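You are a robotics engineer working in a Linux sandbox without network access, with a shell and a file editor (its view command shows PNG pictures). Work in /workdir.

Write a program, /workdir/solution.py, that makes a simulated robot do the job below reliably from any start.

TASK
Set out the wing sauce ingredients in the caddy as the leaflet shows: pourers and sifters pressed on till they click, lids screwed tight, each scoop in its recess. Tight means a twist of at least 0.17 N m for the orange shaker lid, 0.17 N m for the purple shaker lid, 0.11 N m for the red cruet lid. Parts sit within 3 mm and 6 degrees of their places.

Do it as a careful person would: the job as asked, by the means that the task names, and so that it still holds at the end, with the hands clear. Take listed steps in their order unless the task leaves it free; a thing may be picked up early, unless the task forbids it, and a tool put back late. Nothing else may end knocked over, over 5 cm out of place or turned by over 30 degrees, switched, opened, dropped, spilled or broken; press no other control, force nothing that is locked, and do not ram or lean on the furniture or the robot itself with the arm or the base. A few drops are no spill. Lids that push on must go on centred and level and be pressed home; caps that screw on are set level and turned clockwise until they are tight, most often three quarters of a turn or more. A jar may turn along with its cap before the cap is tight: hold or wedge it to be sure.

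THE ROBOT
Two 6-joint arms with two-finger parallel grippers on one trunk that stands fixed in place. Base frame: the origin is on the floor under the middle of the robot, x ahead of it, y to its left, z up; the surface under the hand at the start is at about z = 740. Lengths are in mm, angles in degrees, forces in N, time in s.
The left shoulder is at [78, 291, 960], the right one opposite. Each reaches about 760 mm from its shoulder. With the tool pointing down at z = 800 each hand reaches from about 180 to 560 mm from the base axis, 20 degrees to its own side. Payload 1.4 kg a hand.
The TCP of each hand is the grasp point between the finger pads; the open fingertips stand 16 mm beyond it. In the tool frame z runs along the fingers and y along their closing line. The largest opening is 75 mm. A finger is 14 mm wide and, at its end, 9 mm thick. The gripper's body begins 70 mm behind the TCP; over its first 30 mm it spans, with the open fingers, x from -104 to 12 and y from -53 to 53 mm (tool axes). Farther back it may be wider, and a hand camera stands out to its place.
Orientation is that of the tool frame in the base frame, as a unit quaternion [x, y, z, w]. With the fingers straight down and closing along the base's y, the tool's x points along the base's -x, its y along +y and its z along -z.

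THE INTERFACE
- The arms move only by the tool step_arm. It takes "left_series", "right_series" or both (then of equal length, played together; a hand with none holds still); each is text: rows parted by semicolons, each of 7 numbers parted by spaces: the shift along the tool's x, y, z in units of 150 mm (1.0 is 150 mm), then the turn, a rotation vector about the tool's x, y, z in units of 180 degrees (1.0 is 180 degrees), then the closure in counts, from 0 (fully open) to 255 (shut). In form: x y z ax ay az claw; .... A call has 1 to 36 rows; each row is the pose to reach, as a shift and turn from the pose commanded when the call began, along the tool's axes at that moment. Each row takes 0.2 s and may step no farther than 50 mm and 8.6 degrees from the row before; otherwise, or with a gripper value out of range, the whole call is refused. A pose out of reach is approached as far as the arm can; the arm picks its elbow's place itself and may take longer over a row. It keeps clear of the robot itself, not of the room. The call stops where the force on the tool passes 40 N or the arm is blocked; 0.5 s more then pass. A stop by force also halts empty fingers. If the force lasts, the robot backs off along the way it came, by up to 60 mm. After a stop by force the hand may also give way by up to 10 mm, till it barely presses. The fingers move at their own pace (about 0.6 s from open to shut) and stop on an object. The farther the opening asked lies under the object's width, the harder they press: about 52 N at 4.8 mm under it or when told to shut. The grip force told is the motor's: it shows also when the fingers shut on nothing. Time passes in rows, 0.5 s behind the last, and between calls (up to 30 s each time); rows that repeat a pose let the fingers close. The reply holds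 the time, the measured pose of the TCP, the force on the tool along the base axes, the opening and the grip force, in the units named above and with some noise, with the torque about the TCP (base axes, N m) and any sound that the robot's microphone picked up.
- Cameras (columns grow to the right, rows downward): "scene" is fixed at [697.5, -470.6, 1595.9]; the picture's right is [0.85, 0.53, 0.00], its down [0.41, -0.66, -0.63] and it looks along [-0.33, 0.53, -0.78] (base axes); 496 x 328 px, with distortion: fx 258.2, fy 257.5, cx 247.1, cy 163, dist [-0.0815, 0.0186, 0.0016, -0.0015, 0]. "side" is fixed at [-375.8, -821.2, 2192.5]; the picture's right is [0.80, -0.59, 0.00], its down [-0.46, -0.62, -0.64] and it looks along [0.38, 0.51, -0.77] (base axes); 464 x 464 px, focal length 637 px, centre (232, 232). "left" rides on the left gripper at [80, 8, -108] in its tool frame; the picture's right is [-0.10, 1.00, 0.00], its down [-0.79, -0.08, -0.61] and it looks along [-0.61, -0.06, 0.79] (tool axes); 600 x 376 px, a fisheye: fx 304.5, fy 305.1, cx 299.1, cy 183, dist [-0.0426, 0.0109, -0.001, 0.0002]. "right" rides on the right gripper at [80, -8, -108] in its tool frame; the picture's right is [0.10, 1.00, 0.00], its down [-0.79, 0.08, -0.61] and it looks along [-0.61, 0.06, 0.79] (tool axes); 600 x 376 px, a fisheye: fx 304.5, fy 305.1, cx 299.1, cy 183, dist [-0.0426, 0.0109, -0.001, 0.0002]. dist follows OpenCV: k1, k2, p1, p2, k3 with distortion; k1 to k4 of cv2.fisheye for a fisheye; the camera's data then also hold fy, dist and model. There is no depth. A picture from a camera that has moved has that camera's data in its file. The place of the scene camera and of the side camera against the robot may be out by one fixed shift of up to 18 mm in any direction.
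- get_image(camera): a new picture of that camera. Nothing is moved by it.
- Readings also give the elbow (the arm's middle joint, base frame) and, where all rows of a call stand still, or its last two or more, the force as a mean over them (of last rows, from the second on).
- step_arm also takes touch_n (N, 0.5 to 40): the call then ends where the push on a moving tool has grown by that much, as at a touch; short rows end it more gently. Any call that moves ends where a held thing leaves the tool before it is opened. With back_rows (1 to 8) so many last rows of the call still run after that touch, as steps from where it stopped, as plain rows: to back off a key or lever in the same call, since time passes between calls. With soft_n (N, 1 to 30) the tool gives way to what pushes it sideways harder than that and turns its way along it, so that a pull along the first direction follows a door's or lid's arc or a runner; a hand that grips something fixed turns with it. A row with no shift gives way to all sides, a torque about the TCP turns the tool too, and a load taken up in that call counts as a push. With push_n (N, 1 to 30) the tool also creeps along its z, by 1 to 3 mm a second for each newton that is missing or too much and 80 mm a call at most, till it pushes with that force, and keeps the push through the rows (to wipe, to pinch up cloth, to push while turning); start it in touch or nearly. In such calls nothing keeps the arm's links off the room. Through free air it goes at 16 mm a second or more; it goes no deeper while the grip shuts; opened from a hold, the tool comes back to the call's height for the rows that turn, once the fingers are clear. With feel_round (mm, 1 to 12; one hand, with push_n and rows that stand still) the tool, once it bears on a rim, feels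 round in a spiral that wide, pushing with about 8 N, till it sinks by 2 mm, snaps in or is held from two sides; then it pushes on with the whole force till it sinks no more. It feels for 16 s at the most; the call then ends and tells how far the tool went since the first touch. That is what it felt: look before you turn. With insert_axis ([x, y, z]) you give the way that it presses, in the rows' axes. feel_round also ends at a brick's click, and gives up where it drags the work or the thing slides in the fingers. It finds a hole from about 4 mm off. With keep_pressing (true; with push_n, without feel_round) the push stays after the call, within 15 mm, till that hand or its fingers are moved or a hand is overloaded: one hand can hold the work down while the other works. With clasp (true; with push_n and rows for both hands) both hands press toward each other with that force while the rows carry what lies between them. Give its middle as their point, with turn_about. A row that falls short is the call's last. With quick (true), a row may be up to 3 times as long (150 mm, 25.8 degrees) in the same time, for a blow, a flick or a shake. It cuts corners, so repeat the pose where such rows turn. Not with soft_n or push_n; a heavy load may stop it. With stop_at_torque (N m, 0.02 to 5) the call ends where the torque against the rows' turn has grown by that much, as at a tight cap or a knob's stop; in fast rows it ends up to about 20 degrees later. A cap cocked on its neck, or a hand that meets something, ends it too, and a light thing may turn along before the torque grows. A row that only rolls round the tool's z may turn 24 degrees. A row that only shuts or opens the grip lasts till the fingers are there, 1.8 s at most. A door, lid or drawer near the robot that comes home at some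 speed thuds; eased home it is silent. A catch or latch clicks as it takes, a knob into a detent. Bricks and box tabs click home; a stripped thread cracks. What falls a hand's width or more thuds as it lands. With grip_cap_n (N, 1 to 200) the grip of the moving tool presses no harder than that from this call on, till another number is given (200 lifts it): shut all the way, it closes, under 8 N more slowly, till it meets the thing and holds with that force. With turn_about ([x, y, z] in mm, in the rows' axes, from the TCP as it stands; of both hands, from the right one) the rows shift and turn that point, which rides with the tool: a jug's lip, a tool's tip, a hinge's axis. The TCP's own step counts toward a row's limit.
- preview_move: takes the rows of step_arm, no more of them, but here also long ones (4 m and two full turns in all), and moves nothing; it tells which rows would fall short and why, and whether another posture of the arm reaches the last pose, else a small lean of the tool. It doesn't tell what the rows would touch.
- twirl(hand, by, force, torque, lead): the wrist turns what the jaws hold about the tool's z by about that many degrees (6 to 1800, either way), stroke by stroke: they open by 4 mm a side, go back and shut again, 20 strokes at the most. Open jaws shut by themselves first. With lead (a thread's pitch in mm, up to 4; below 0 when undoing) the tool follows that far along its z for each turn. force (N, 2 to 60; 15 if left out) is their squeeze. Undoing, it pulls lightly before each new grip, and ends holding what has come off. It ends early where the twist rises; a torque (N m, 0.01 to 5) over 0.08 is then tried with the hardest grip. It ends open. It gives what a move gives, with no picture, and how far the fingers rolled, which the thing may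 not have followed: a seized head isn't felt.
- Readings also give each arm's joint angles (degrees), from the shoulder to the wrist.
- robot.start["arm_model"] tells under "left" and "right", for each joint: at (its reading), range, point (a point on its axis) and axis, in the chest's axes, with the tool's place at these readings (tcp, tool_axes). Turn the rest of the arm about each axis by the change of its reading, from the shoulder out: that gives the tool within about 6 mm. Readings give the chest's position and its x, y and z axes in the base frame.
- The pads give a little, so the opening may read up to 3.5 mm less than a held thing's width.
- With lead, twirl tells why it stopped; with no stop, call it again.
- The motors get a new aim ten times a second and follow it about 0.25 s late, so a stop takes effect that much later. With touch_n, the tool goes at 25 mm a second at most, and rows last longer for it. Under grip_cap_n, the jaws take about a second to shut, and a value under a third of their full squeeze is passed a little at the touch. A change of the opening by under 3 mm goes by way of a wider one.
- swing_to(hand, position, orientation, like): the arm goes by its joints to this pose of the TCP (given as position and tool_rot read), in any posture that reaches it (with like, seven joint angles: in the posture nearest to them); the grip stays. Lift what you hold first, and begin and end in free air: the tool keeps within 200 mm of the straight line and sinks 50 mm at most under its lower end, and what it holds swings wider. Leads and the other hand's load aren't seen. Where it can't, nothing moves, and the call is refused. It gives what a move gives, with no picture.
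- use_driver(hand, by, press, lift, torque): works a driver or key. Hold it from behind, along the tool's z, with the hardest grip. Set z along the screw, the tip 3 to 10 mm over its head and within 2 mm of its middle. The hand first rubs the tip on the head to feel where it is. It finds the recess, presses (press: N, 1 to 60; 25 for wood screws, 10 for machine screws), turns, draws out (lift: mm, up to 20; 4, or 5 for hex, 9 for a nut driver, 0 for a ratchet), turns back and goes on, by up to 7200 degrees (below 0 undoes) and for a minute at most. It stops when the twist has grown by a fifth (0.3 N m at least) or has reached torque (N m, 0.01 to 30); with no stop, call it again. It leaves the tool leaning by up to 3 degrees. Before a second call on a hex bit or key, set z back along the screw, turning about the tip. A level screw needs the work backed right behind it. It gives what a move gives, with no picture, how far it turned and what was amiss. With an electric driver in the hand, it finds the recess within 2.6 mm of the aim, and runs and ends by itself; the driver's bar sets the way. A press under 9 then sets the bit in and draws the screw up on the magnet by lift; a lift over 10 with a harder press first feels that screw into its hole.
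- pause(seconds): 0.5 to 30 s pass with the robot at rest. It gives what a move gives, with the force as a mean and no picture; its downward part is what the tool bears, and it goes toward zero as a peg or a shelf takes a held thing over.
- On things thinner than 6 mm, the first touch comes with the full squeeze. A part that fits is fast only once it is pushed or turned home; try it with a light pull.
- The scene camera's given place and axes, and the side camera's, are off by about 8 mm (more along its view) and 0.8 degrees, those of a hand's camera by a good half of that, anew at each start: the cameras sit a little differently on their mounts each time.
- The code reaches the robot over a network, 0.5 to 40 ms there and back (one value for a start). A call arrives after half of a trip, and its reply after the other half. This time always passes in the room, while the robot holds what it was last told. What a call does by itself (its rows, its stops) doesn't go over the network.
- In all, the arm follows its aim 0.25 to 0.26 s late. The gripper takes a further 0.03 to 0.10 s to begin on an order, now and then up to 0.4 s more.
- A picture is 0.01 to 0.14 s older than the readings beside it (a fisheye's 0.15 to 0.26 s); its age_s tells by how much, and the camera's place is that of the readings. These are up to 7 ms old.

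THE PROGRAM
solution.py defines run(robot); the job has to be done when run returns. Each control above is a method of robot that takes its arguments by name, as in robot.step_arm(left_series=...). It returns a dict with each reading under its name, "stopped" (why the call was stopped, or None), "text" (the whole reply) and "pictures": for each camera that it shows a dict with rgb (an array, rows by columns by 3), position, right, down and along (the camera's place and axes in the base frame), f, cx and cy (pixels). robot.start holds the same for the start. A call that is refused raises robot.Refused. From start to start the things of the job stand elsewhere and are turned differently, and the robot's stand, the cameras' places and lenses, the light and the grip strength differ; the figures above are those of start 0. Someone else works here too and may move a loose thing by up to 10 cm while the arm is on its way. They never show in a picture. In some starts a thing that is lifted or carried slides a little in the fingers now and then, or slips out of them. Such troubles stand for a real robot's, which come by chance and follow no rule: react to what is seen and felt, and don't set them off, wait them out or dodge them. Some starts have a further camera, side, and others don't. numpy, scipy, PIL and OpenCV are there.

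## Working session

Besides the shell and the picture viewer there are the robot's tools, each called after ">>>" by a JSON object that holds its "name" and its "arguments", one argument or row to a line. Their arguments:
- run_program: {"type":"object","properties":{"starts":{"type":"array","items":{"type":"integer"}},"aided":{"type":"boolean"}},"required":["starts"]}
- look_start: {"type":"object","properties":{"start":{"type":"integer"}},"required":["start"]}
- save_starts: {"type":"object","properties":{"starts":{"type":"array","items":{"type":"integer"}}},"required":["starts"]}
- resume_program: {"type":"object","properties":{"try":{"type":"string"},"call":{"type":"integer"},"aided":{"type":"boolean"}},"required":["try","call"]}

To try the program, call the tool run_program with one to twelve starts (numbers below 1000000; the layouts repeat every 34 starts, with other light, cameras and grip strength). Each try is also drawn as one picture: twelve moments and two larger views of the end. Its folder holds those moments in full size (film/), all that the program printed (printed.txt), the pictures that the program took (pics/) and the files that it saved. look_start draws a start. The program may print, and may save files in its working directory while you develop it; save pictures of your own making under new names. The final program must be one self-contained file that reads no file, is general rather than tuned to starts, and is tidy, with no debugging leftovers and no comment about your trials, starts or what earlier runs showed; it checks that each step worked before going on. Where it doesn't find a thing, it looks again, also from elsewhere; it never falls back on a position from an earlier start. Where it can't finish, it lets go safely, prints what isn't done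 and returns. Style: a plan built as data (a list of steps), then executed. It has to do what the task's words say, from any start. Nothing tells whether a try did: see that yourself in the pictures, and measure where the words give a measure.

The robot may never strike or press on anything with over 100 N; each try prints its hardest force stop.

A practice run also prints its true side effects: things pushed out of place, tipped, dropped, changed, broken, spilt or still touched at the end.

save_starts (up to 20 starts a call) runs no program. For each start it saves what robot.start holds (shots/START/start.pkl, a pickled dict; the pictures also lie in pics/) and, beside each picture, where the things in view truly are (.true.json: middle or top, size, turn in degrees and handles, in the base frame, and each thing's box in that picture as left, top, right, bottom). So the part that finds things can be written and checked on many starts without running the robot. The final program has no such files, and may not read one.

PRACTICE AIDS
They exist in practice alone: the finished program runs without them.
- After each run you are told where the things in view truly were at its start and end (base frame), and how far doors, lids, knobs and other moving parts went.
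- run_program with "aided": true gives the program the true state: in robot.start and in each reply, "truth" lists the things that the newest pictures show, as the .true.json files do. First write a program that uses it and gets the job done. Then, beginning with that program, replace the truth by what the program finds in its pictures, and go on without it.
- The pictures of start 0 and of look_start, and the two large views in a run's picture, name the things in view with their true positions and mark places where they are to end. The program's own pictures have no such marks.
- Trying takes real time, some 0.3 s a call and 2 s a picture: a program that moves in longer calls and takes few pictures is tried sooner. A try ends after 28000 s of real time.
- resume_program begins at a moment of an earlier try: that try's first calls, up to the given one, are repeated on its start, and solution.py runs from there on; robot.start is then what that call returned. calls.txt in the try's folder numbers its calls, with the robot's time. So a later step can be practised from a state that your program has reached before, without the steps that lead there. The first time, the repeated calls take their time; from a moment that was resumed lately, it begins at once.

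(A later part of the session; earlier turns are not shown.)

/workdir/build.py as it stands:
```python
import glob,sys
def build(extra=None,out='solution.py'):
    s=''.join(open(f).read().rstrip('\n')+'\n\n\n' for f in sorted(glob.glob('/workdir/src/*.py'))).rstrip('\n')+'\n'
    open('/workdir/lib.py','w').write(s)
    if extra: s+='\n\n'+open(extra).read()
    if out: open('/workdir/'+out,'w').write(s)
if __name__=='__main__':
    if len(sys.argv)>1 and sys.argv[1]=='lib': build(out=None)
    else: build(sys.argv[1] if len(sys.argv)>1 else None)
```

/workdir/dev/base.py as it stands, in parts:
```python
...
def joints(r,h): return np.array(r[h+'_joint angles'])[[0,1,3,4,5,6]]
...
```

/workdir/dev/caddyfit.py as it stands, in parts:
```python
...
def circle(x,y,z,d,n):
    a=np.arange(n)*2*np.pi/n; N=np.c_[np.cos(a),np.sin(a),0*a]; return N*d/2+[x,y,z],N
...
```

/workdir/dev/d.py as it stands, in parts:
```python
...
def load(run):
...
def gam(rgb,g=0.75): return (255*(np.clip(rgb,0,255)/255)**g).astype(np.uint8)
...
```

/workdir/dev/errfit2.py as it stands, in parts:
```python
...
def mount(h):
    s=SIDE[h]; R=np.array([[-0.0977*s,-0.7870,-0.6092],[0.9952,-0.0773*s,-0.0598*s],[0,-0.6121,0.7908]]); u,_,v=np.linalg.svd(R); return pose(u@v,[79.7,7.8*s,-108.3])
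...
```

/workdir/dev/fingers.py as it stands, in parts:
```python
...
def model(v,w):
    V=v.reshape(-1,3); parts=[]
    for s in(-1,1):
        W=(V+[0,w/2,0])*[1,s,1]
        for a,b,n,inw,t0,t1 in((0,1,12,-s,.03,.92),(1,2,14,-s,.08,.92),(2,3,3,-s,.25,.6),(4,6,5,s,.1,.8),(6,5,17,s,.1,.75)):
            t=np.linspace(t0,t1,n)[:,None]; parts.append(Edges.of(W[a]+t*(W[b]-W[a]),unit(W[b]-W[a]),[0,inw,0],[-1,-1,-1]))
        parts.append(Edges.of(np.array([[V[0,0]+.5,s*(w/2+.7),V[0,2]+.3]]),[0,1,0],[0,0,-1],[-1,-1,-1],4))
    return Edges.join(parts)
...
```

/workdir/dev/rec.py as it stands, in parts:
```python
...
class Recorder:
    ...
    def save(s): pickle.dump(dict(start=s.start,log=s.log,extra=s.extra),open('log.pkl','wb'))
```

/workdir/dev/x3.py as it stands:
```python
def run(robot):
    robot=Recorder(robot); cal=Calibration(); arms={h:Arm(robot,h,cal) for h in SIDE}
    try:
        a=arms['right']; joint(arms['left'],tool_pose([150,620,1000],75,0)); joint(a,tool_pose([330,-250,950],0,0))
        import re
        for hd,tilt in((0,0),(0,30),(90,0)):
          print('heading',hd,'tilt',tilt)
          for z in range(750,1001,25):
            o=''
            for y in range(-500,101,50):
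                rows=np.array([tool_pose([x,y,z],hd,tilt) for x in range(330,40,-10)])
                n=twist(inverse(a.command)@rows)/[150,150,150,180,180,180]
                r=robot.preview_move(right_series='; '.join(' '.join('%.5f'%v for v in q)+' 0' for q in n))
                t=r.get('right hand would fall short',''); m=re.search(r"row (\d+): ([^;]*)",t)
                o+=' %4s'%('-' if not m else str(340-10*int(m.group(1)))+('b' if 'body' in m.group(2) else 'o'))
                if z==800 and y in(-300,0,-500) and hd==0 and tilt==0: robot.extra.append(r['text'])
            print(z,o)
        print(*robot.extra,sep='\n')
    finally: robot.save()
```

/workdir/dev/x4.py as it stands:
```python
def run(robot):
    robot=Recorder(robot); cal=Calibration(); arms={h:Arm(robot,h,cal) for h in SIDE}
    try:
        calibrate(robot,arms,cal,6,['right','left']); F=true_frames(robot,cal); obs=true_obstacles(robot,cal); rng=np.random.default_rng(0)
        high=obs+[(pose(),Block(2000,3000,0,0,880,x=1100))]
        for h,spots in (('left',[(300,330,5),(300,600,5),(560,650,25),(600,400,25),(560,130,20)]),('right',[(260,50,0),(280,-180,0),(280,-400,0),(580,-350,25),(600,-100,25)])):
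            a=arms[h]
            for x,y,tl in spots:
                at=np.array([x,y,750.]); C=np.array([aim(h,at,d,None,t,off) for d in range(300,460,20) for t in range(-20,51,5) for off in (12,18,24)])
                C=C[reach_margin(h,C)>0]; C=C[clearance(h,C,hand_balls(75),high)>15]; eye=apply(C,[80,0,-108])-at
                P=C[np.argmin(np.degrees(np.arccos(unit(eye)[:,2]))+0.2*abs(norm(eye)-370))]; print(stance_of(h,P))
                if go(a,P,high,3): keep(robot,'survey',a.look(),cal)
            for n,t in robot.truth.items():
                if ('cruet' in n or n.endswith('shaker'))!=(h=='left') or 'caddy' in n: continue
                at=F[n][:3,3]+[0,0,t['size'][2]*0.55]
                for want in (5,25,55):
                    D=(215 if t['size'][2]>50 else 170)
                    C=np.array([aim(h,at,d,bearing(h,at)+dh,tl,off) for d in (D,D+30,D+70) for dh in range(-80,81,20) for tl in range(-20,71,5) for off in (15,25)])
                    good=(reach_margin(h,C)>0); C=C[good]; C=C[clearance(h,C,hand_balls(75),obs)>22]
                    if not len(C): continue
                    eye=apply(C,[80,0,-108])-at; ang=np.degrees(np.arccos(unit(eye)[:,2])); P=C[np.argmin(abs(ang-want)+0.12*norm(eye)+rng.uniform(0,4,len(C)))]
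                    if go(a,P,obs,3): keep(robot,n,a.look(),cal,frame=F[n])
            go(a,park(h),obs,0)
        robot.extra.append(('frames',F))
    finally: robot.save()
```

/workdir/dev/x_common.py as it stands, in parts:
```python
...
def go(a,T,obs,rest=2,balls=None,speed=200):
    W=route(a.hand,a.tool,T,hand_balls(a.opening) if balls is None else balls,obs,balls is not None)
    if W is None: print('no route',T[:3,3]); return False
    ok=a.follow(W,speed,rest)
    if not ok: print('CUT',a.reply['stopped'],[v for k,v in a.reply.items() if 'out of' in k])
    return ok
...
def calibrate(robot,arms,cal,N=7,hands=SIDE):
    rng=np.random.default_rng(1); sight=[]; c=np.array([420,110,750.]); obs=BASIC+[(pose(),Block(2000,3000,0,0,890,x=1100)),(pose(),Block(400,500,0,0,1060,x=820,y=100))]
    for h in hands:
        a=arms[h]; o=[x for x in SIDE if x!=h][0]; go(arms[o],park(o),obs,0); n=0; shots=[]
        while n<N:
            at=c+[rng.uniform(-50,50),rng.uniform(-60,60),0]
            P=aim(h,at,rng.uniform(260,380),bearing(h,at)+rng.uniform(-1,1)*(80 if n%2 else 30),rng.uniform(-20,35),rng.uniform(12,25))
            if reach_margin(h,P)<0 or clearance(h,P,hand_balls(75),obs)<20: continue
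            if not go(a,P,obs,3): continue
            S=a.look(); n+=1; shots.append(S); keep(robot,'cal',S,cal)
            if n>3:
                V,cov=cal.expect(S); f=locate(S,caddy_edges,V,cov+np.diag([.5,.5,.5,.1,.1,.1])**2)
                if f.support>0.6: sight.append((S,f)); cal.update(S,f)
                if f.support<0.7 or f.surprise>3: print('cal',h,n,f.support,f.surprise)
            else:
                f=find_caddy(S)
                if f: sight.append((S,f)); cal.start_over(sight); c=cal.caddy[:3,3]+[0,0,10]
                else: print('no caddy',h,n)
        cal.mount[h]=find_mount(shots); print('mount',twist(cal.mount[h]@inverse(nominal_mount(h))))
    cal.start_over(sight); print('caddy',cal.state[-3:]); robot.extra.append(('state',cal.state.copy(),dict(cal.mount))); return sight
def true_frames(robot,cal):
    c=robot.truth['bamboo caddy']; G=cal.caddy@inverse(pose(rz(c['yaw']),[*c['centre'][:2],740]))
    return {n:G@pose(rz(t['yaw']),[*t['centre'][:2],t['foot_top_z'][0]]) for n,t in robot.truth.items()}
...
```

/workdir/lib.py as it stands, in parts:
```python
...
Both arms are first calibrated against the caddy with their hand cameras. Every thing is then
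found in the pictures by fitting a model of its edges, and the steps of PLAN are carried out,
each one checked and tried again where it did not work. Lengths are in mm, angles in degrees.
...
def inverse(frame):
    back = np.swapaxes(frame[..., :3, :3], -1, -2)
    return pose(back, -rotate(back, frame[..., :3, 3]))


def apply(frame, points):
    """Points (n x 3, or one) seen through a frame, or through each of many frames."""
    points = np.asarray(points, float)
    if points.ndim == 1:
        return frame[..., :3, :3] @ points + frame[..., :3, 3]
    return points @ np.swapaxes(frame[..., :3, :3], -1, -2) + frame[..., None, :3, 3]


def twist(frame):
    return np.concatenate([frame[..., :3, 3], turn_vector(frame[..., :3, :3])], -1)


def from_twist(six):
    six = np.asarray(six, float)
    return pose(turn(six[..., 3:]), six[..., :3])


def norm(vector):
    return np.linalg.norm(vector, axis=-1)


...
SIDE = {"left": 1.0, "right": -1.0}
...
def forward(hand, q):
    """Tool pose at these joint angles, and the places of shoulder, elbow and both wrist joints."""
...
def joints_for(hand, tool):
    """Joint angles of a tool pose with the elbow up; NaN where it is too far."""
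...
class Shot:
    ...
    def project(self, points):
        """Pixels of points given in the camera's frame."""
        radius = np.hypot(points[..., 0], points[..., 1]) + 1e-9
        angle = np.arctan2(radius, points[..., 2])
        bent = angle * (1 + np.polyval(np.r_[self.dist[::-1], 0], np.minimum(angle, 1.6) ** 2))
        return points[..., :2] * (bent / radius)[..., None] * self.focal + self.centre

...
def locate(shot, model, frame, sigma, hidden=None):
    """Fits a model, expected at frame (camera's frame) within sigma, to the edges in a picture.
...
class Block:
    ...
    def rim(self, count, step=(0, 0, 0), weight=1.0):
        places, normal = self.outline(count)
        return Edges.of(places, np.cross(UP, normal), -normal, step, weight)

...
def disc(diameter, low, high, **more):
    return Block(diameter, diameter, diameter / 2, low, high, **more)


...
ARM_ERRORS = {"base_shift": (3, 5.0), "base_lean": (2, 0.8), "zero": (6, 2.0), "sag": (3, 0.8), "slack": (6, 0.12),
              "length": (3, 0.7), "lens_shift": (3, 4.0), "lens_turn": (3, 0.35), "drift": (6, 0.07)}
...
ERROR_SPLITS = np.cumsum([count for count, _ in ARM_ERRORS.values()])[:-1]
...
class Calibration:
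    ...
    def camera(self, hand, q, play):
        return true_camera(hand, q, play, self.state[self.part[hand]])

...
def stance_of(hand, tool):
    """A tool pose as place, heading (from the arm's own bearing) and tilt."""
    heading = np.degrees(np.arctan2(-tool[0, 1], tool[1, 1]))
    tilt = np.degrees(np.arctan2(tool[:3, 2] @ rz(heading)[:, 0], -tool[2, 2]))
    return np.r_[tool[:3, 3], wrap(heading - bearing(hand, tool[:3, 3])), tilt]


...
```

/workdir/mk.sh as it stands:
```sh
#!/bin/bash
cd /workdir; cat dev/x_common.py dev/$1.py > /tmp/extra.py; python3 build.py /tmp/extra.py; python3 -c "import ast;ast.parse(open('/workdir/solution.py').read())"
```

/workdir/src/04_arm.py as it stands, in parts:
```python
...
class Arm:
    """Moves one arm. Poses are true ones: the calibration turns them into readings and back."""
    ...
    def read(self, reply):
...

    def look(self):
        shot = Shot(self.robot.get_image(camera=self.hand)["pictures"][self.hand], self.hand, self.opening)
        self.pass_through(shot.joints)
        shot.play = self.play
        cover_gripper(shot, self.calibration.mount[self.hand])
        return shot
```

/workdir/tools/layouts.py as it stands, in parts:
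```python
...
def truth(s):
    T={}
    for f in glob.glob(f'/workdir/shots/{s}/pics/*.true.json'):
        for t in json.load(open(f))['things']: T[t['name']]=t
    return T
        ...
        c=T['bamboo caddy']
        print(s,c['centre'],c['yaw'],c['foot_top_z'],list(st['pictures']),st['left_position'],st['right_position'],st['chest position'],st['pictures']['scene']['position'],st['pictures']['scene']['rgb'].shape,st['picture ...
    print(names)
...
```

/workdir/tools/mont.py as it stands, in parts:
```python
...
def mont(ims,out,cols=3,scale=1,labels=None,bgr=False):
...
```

View /workdir/view/a.png

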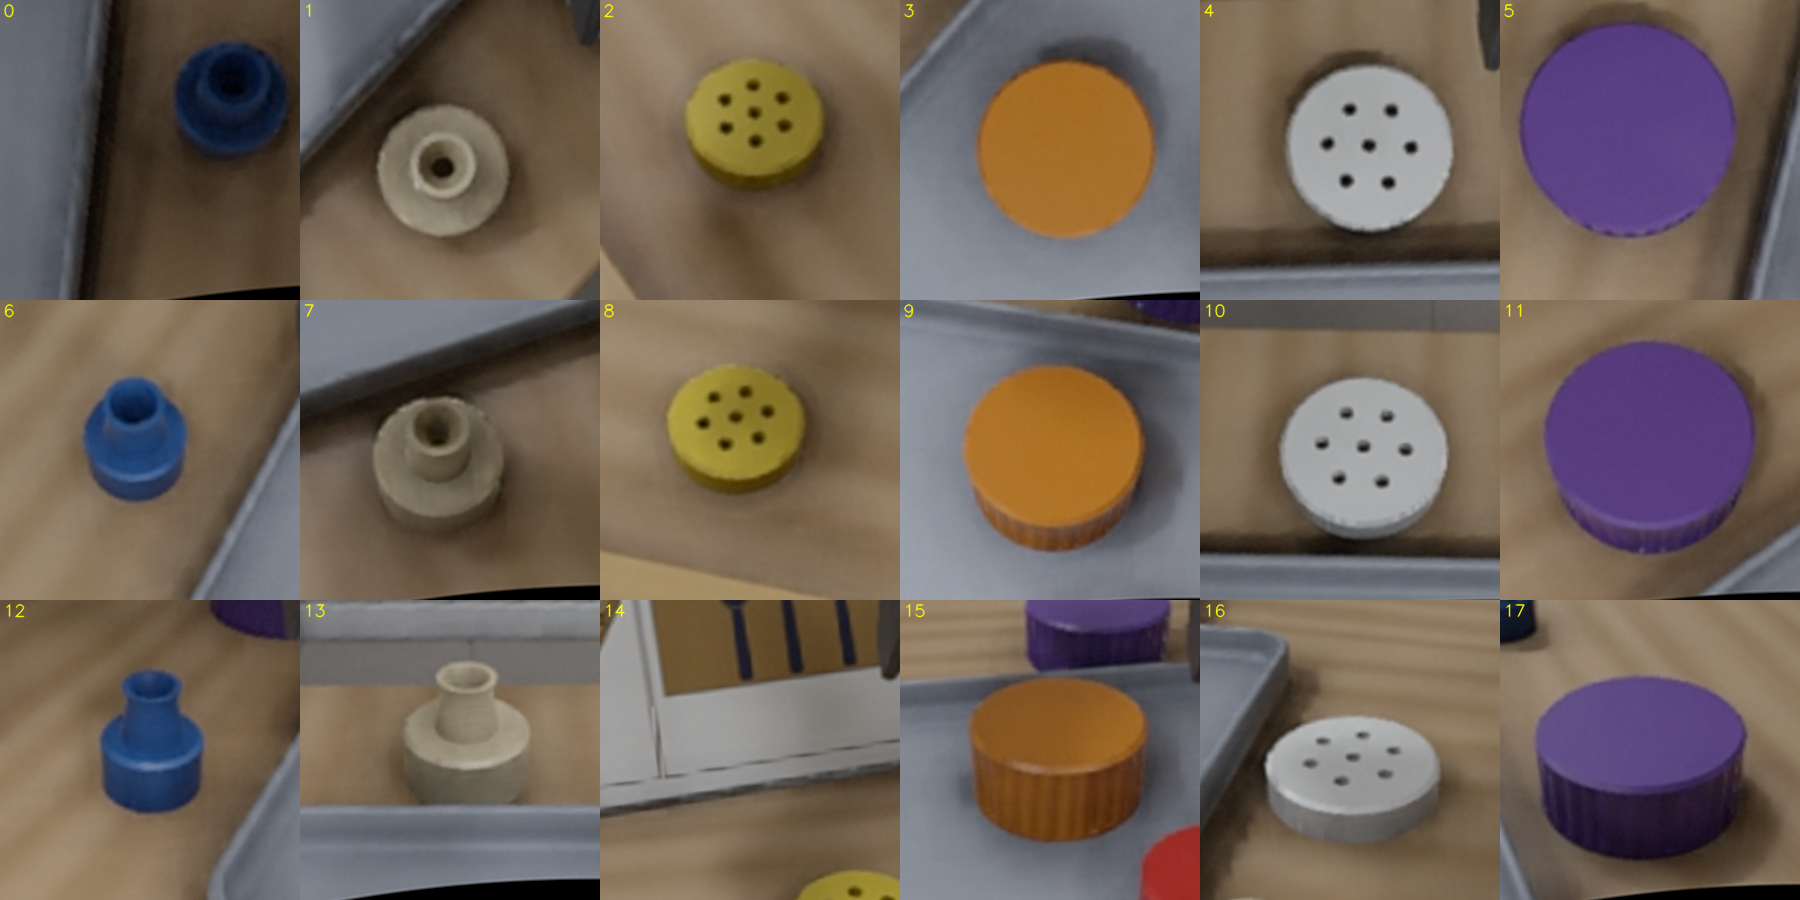

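View /workdir/view/b.png

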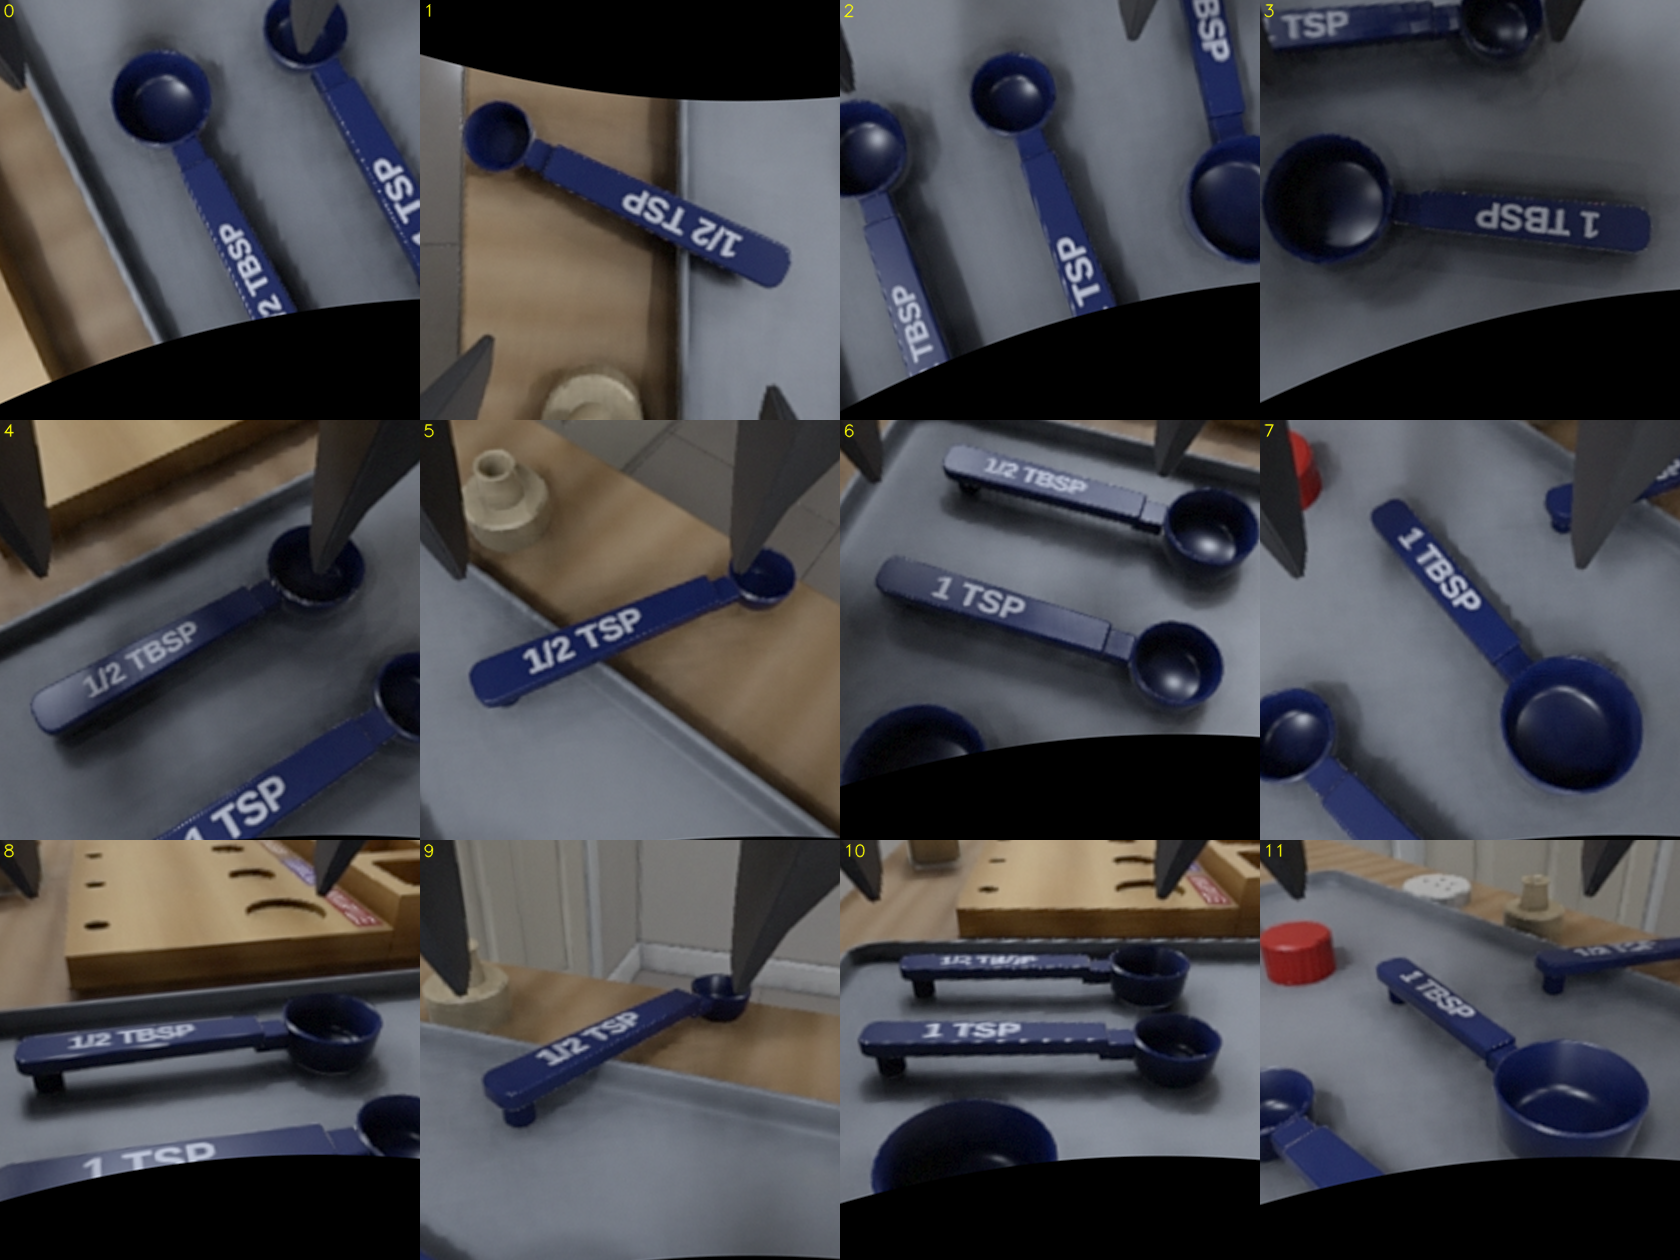

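```bash
cd /workdir && python3 - <<'E'
import sys; sys.path.insert(0,'dev')
from d import *
shots,cal,F=load(12)
L=pickle.load(open('runs/012_start30/log.pkl','rb'))['log']
I=[i for i,l in enumerate(L) if l[0]=='get_image']
for S,i in zip(shots,I):
    if S.hand=='right' and 'scoop' not in S.tag:
        r=L[i-1][2]; f=None
        V=inverse(S.camera)@cal.caddy; f=locate(S,caddy_edges,V,np.array([6,6,6,1,1,1.]))
        print(S.tag[:12],S.joints.round(0),(S.joints-np.array(r['right_joint angles'])[[0,1,3,4,5,6]]).round(1),r['right_contact_force'],'caddy %.2f %.2f'%(f.support,f.seen),twist(inverse(V)@f.frame).round(1))
for h in SIDE: print({k:v for k,v in zip(ARM_ERRORS,np.split(cal.state[cal.part[h]],ERROR_SPLITS))})
E
```

```text
cal [ 53.  40.  62.  61. 102.  34.] [ 0.1  0.1 -0.1  0.  -0.   0.1] [0.5, -0.1, -0.6] caddy 0.92 0.79 [-0.2  0.2  0.6  0.   0.1  0. ]
cal [62. 30. 71. 71. 92. 42.] [ 0.1  0.1 -0.  -0.  -0.   0.1] [-0.8, -0.6, 0.1] caddy 0.83 0.83 [-0.6 -0.5  0.5 -0.1  0.2  0.1]
cal [ 49.  18.  93.  53.  82. -23.] [ 0.1 -0.   0.   0.  -0.   0.1] [0.7, 0.8, -0.6] caddy 0.87 0.94 [ 0.1 -0.1 -0.1  0.  -0.1  0. ]
cal [53. 30. 66. 71. 86. -5.] [ 0.1 -0.   0.  -0.  -0.   0. ] [0.3, -0.5, 0.0] caddy 0.87 0.96 [-0.4  0.  -0.2 -0.1 -0.   0.1]
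cal [ 42.  -4. 116.  41.  72. -35.] [ 0.1  0.  -0.1 -0.  -0.   0.1] [0.2, 0.7, -0.8] caddy 0.81 0.98 [ 0.1  0.8  0.5  0.1 -0.  -0.1]
cal [ 40.   9. 103.  47.  68. -49.] [ 0.1 -0.  -0.   0.   0.   0.1] [-1.0, -0.5, 0.2] caddy 0.85 0.90 [-0.1  0.1 -0.1  0.1  0.  -0.1]
survey [62. 33. 59. 78. 86. -3.] [ 0.1  0.1 -0.1  0.  -0.   0.1] [-0.3, -1.2, 0.6] caddy 0.85 0.90 [-1.4  0.2  0.1 -0.   0.1  0. ]
survey [31. 17. 87. 78. 87. -2.] [ 0.2 -0.1  0.1 -0.  -0.1  0. ] [-0.1, -0.1, 0.1] caddy 0.87 0.50 [ 3.1 -3.5 -1.8 -0.5 -0.1  0.2]
survey [-22.  23.  85.  78.  88.  -2.] [ 0.  -0.2  0.3 -0.  -0.1  0.1] [-1.3, -0.1, -0.7] caddy 0.77 0.25 [ 0.3 -8.6 -1.  -0.4  0.4  0.3]
survey [-3. 44. 40. 77. 87. -2.] [ 0.1 -0.2  0.5 -0.2 -0.   0.1] [-3.2, -0.2, -1.0] caddy 0.00 0.00 [0. 0. 0. 0. 0. 0.]
survey [22. 49. 33. 74. 87. -2.] [ 0.1 -0.1  0.3 -0.1 -0.   0.1] [-2.3, -0.8, -1.7] caddy 0.86 0.46 [-1.8  2.8 -0.8 -0.5  0.1  0.3]
blue pourer [ 30.  71.  31.  76.  91. -72.] [ 0.  -0.1  0.2 -0.2 -0.   0. ] [-3.4, -2.1, 0.2] caddy 0.81 0.11 [-14.2   7.9   0.2   1.2   0.2   0.9]
blue pourer [14. 70. 35. 71. 87. 71.] [ 0.  -0.1  0.3 -0.2  0.   0.1] [-2.2, -1.4, -0.3] caddy 0.00 0.00 [0. 0. 0. 0. 0. 0.]
blue pourer [ 26.  61.  52.  61. 116.  83.] [ 0.  -0.  -0.   0.  -0.1 -0. ] [0.9, 0.1, 0.1] caddy 0.00 0.00 [0. 0. 0. 0. 0. 0.]
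beige pourer [  7.  41.  99.  51. 100. -44.] [ 0.1 -0.1  0.2 -0.1 -0.1 -0. ] [-0.3, 0.2, -0.3] caddy 0.85 0.13 [ 3.4 -7.4 -2.9 -0.6 -0.2  0.2]
beige pourer [ -2.  18. 122.  34.  79. -75.] [ 0.1 -0.1  0.1 -0.   0.   0.1] [1.5, 0.3, 0.1] caddy 0.00 0.00 [0. 0. 0. 0. 0. 0.]
beige pourer [  5.  20. 121.  39. 127.  93.] [ 0.1 -0.2  0.1  0.   0.  -0. ] [0.0, -0.7, -0.3] caddy 0.00 0.00 [0. 0. 0. 0. 0. 0.]
yellow sifte [ 34.  65.  35.  62.  82. -21.] [ 0.  -0.   0.1 -0.1 -0.   0.1] [-2.2, -1.3, 0.3] caddy 0.86 0.77 [-5.4  5.4  3.1  0.8  0.4  0.2]
yellow sifte [34. 70. 26. 66. 92. 17.] [ 0.1  0.  -0.   0.   0.   0. ] [-2.2, -1.8, 0.3] caddy 0.95 0.34 [-5.5  7.6  1.8 -0.5 -0.1  0. ]
yellow sifte [ 38.  52.  72.  29. 107.  38.] [0.1 0.  0.  0.  0.  0. ] [0.9, 0.6, 0.4] caddy 0.13 0.17 [ 0.4 10.3 -0.1 -0.2  0.4 -0.1]
orange shake [-1. 58. 61. 64. 80. 44.] [ 0.1 -0.2  0.3 -0.1  0.   0. ] [-1.9, 1.2, -0.3] caddy 0.00 0.00 [0. 0. 0. 0. 0. 0.]
orange shake [12. 43. 81. 42. 88. -2.] [ 0.1 -0.   0.1 -0.  -0.   0.1] [1.0, -0.5, 1.1] caddy 0.92 0.17 [ 0.3 -3.2 -2.  -0.3 -0.1  0.3]
orange shake [ 16.  25. 120.   4.  99.  18.] [ 0.1  0.   0.1 -0.1  0.   0.1] [0.2, 1.1, -0.4] caddy 0.97 0.03 [ 0.5 -2.1 -0.1  0.1  0.2 -0.2]
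white sifter [-25.  48.  86.  51.  70.  59.] [ 0.1 -0.1  0.2 -0.1 -0.   0. ] [0.2, -0.3, 0.1] caddy 0.00 0.00 [0. 0. 0. 0. 0. 0.]
white sifter [-15.  35.  97.  41.  97.  70.] [ 0.1 -0.1  0.2 -0.1  0.1  0. ] [0.6, 0.2, 0.2] caddy 0.00 0.00 [0. 0. 0. 0. 0. 0.]
white sifter [-13.  15. 136. -12.  73. -22.] [ 0.1 -0.   0.1  0.1  0.1  0.1] [0.6, 0.9, 0.4] caddy 0.78 0.09 [-0.8 -2.4 -1.8 -0.1 -0.5 -0.3]
purple shake [-4. 68. 39. 71. 83. 65.] [ 0.1 -0.2  0.3 -0.3 -0.   0.1] [-2.4, 0.0, -0.2] caddy 0.00 0.00 [0. 0. 0. 0. 0. 0.]
purple shake [ 4. 64. 44. 61. 93. 34.] [ 0.1 -0.1  0.3 -0.1  0.  -0. ] [2.6, 0.1, 0.0] caddy 0.00 0.00 [0. 0. 0. 0. 0. 0.]
purple shake [ -2.  41.  90.  29.  51. -66.] [ 0.1 -0.1  0.2 -0.1 -0.   0.1] [-0.3, -0.1, 0.0] caddy 0.76 1.00 [ 1.8 -3.2 -2.5 -0.1 -0.1 -0.2]
{'base_shift': array([-1.65,  1.38, -1.91]), 'base_lean': array([ 0.12, -0.61]), 'zero': array([ 1.68,  0.02, -0.35, -1.54, -1.3 , -2.05]), 'sag': array([ 0.48, -0.07,  0.26]), 'slack': array([-0.15,  0.01, -0.  , -0.04, -0.03, -0.05]), 'length': array([-0.  , -0.01, -0.  ]), 'lens_shift': array([-0.39, -0.88, -0.87]), 'lens_turn': array([0.03, 0.1 , 0.17]), 'drift': array([-0.  , -0.01, -0.  ,  0.01,  0.01, -0.01])}
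{'base_shift': array([ 1.65, -1.38, -1.09]), 'base_lean': array([ 0.14, -1.16]), 'zero': array([-1.09,  0.68,  1.1 ,  2.94,  2.64,  3.57]), 'sag': array([0.36, 0.22, 0.03]), 'slack': array([-0.12, -0.02,  0.03,  0.01, -0.01,  0.02]), 'length': array([-0.05, -0.06,  0.03]), 'lens_shift': array([ 2.27, -2.37, -0.46]), 'lens_turn': array([-0.72, -0.11,  0.01]), 'drift': array([ 0.01, -0.01, -0.02, -0.01,  0.  , -0.02])}
```

```bash
cd /workdir && cat >> dev/d.py <<'E'
def draw(shot,items,k=1,g=0.8):
    im=cv2.resize(gam(shot.rgb,g),None,fx=k,fy=k,interpolation=cv2.INTER_CUBIC)
    for model,frame,*col in items:
        if frame is None: continue
        for u in shot.project(apply(frame,model(inverse(frame)[:3,3]).places)): cv2.circle(im,(int((u[0]+.5)*k),int((u[1]+.5)*k)),0 if k<2 else 1,col[0] if col else (0,255,0),-1)
    return im
E
python3 - <<'E'
import sys; sys.path.insert(0,'dev')
from d import *
shots,cal,F=load(12)
A=[S for S in shots if S.tag=='yellow sifter'][2]; B=[S for S in shots if S.tag=='blue pourer'][0]
mont([draw(S,[(caddy_edges,inverse(S.camera)@cal.caddy),(lambda e:disc(35,0,10).rim(30),inverse(S.camera)@F[S.tag])]) for S in (A,B)],'view/a.png',2)
L=pickle.load(open('runs/012_start30/log.pkl','rb'))['log']
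I=[i for i,l in enumerate(L) if l[0]=='get_image']; i=I[shots.index(A)]; print(L[i][2]['text'][:300],{k:v for k,v in L[i][2]['pictures']['right'].items() if k!='rgb'}); print(L[i-1][1]['right_series'][-400:],L[i-1][2]['right_position'],stance_of('right',forward('right',A.joints)[0]))
E
```

```text
taken {'position': array([373.8,  12.3, 852.4]), 'right': array([-0.04,  1.  ,  0.02]), 'down': array([0.36, 0.  , 0.93]), 'along': array([ 0.93,  0.05, -0.36]), 'f': 304.5, 'cx': 299.1, 'cy': 183.0, 'fy': 305.1, 'dist': array([-0.04,  0.01, -0.  ,  0.  ]), 'model': 'fisheye', 'age_s': 0.171}
5038 0.038897 0.096060 0.015218 -0.033943 0.042359 0; 0.138806 0.048044 0.167724 0.028332 -0.055472 0.070584 0; 0.178890 0.054827 0.220693 0.039136 -0.070602 0.090596 0; 0.199368 0.057998 0.246929 0.044768 -0.078161 0.100515 0; 0.199368 0.057998 0.246929 0.044768 -0.078161 0.100515 0; 0.199368 0.057998 0.246929 0.044768 -0.078161 0.100515 0; 0.199368 0.057998 0.246929 0.044768 -0.078161 0.100515 0 [498.4, 18.0, 801.2] [498.07  18.45 800.82 -38.37  30.86]
```

View /workdir/view/a.png

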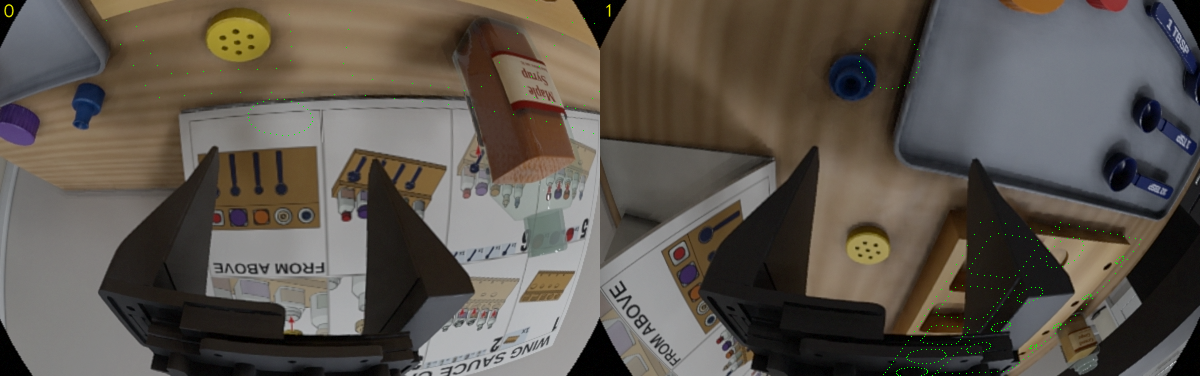

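```bash
cd /workdir && python3 - <<'E'
import sys; sys.path.insert(0,'dev')
from d import *
from scipy.optimize import least_squares
shots,cal,F=load(12)
A=[S for S in shots if S.tag=='yellow sifter'][2]
P=np.array([F['yellow sifter'][:3,3]+[0,0,10],F['blue pourer'][:3,3]+[0,0,29],F['purple shaker lid'][:3,3]+[0,0,20],F['maple cruet'][:3,3]+[0,0,128],F['maple cruet'][:3,3]+[0,0,0]])
U=np.array([[238,38],[82,127],[15,128],[547,248],[487,45]])
r=least_squares(lambda x:(A.project(apply(inverse(A.camera@from_twist(x)),P))-U).ravel(),np.zeros(6)); C=A.camera@from_twist(r.x)
print(r.fun,r.x); print(C[:3,3],A.camera[:3,3]); print(joints_for('right',C@inverse(cal.mount['right'])),joints_for('right',A.camera@inverse(cal.mount['right'])),A.joints)
L=pickle.load(open('runs/012_start30/log.pkl','rb'))['log']
I=[i for i,l in enumerate(L) if l[0]=='get_image']; i=I[shots.index(A)]
for l in L[i-3:i+2]: print(l[0],l[2].get('clock'),l[2].get('right_joint angles'),l[1].get('right_series','').count(';')+1)
print(L[i-1][2]['text'])
E
```

```text
[ 0.97  3.13 -0.09 -5.67 -0.65  3.15  0.64  1.18 -1.14 -1.8 ] [14.04 36.   10.81 -2.45  1.55  2.82]
[396.53  15.4  871.66] [372.21   1.43 842.96]
[ 36.54  53.86  63.84  35.84 109.12  40.35] [ 37.08  52.38  73.69  31.59 110.36  40.94] [ 38.41  52.4   72.01  29.21 106.93  37.81]
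step_arm 243.6 [33.7, 69.6, 0.0, 26.4, 66.0, 91.6, 16.5] 11
get_image None None 1
step_arm 246.5 [38.3, 52.4, 0.0, 72.0, 29.2, 106.9, 37.8] 10
get_image None None 1
step_arm 249.9 [-0.6, 57.7, 0.0, 60.2, 64.5, 79.8, 44.1] 13
clock: 246.5
left_position: [163.2, 520.1, 1001.6]
left_tool_rot: [-0.551, 0.834, 0.004, -0.023]
left_contact_force: [0.4, 0.1, 0.0]
left_mean force: [-0.14, 0.01, -0.36]
left_moment: [0.01, -0.03, 0.0]
left_width: 74.9
left_grasp_force: 0.0
left_joint angles: [-64.2, 5.2, 0.0, 94.6, 82.2, 91.7, 2.7]
left_elbow: [79.5, 341.7, 1225.0]
right_position: [498.4, 18.0, 801.2]
right_tool_rot: [0.029, 0.963, 0.026, 0.267]
right_contact_force: [0.9, 0.6, 0.4]
right_mean force: [2.16, 1.35, 0.12]
right_moment: [0.0, 0.01, 0.02]
right_width: 74.9
right_grasp_force: 0.0
right_joint angles: [38.3, 52.4, 0.0, 72.0, 29.2, 106.9, 37.8]
right_elbow: [239.1, -157.1, 1121.9]
right joints allow a turn about the tool's z of: [80.0, -160.0]
chest position: [0.0, 0.1, 960.0]
chest axes: [[1.0, 0.0, 0.0], [0.0, 1.0, 0.0], [0.0, 0.0, 1.0]]
```

```bash
cd /workdir && grep -n "24[3-9]\.[0-9]" runs/012_start30/calls.txt | cut -c1-160; cat > dev/x5.py <<'E'
def run(robot):
    from PIL import Image
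    ims=[]
    for k in range(3):
        p=robot.get_image(camera='right')['pictures']['right']; ims.append(p['rgb']); print(p['position'],p['age_s'])
        r=robot.pause(seconds=1); print(r['right_joint angles'],r['clock'])
    Image.fromarray(np.hstack(ims)).save('three.png')
E
./mk.sh x5
```

```text
116:116 243.6 s step_arm
117:117 243.7 s get_image
118:118 246.5 s step_arm
119:119 246.5 s get_image
120:120 249.9 s step_arm
121:121 249.9 s get_image
```

>>> {"name": "resume_program", "arguments": {
  "try": "012_start30",
  "call": 118,
  "aided": true
}}

```text
start 30: the program ran to its end; ended at 251 s after 6 calls; force stops 0; side effects: none; picture: runs/013_start30/film.png
truly, at the start (base frame, mm): bamboo caddy middle [350.0, 110.0, 757.0], turned -90.0 degrees; soy cruet middle [310.0, 427.0, 805.0], turned 2.0 degrees; vinegar cruet middle [448.0, 448.0, 807.0], turned -27.0 degrees; ginger shaker middle [197.0, 116.0, 784.0], turned -164.0 degrees; garlic shaker middle [431.0, 583.0, 787.0], turned -32.0 degrees; maple cruet middle [510.0, 145.0, 804.0], turned -91.0 degrees; half tablespoon scoop middle [287.0, -123.0, 752.0], turned -90.0 degrees; half teaspoon scoop middle [299.0, -343.0, 751.0], turned 155.0 degrees; teaspoon scoop middle [286.0, -177.0, 752.0], turned -90.0 degrees; tablespoon scoop middle [311.0, -243.0, 754.0], turned 79.0 degrees; blue pourer middle [546.0, -132.0, 754.0], turned 128.0 degrees; beige pourer middle [373.0, -353.0, 754.0], turned -128.0 degrees; yellow sifter middle [512.0, -6.0, 745.0], turned 175.0 degrees; orange shaker lid middle [470.0, -217.0, 754.0], turned -90.0 degrees; white sifter middle [449.0, -355.0, 745.0], turned 56.0 degrees; purple shaker lid middle [553.0, -244.0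, 750.0], turned -145.0 degrees
truly, at the end (base frame, mm): bamboo caddy middle [350.0, 110.0, 757.0], turned -90.0 degrees; soy cruet middle [310.0, 427.0, 805.0], turned 2.0 degrees; vinegar cruet middle [448.0, 448.0, 807.0], turned -27.0 degrees; ginger shaker middle [197.0, 116.0, 784.0], turned -164.0 degrees; garlic shaker middle [431.0, 583.0, 787.0], turned -32.0 degrees; maple cruet middle [510.0, 145.0, 804.0], turned -91.0 degrees; half tablespoon scoop middle [287.0, -123.0, 752.0], turned -90.0 degrees; half teaspoon scoop middle [299.0, -343.0, 751.0], turned 155.0 degrees; teaspoon scoop middle [286.0, -177.0, 752.0], turned -90.0 degrees; tablespoon scoop middle [311.0, -243.0, 754.0], turned 79.0 degrees; blue pourer middle [546.0, -132.0, 754.0], turned 128.0 degrees; beige pourer middle [373.0, -353.0, 754.0], turned -128.0 degrees; yellow sifter middle [512.0, -6.0, 745.0], turned 175.0 degrees; orange shaker lid middle [470.0, -217.0, 754.0], turned -90.0 degrees; white sifter middle [449.0, -355.0, 745.0], turned 56.0 degrees; purple shaker lid middle [553.0, -244.0, 750.0], turned -145.0 degrees
[374.1  12.4 850.8] 0.186
[38.4, 52.7, 0.0, 72.3, 29.3, 107.0, 37.7] 247.8
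[372.   11.1 848.9] 0.191
[38.4, 52.7, 0.0, 72.3, 29.3, 107.0, 37.7] 249.3
[371.9  11.  848.9] 0.19
[38.4, 52.7, 0.0, 72.3, 29.3, 107.0, 37.7] 250.9
```

View /workdir/runs/013_start30/three.png

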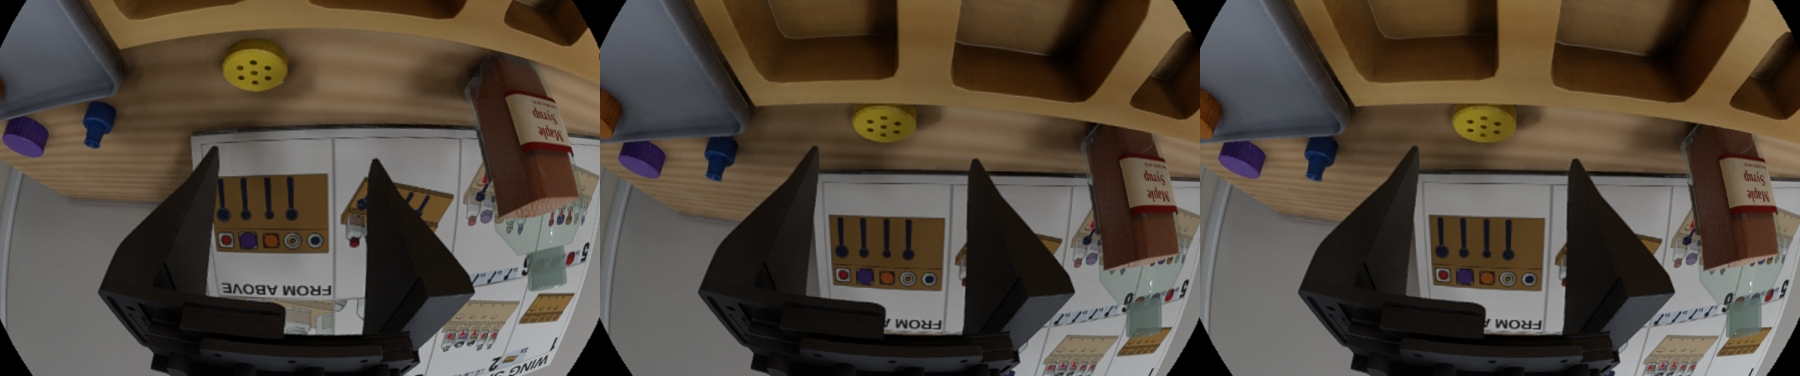

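```bash
cd /workdir
python3 - <<'E'
s=open('src/04_arm.py').read()
s=s.replace('''    def look(self):
''','''    def come_to_rest(self):
        for _ in range(4):
            before = self.tool
            self.read(self.robot.pause(seconds=0.5))
            if norm(twist(inverse(before) @ self.tool)) < 1.5:
                break

    def look(self):
        self.come_to_rest()
''')
open('src/04_arm.py','w').write(s)
s=open('dev/x_common.py').read()
s=s.replace("if not go(a,P,obs,3): continue","if not go(a,P,obs,1): continue")
open('dev/x_common.py','w').write(s)
s=open('dev/x4.py').read()
s=s.replace("go(a,P,high,3)","go(a,P,high,1)").replace("go(a,P,obs,3)","go(a,P,obs,1)").replace("; print(stance_of(h,P))","")
s=s.replace("            for n,t in robot.truth.items():","            for n,t in (robot.truth.items() if CLOSE else ()):")
s=s.replace("        robot.extra.append(('frames',F))","        robot.extra.append(('frames',true_frames(robot,cal)))")
s=s.replace("(300,330,5),(300,600,5)","(270,300,5),(270,580,5)")
open('dev/x4.py','w').write('CLOSE=False\n'+s)
E
./mk.sh x4
```

```text
(no output)
```

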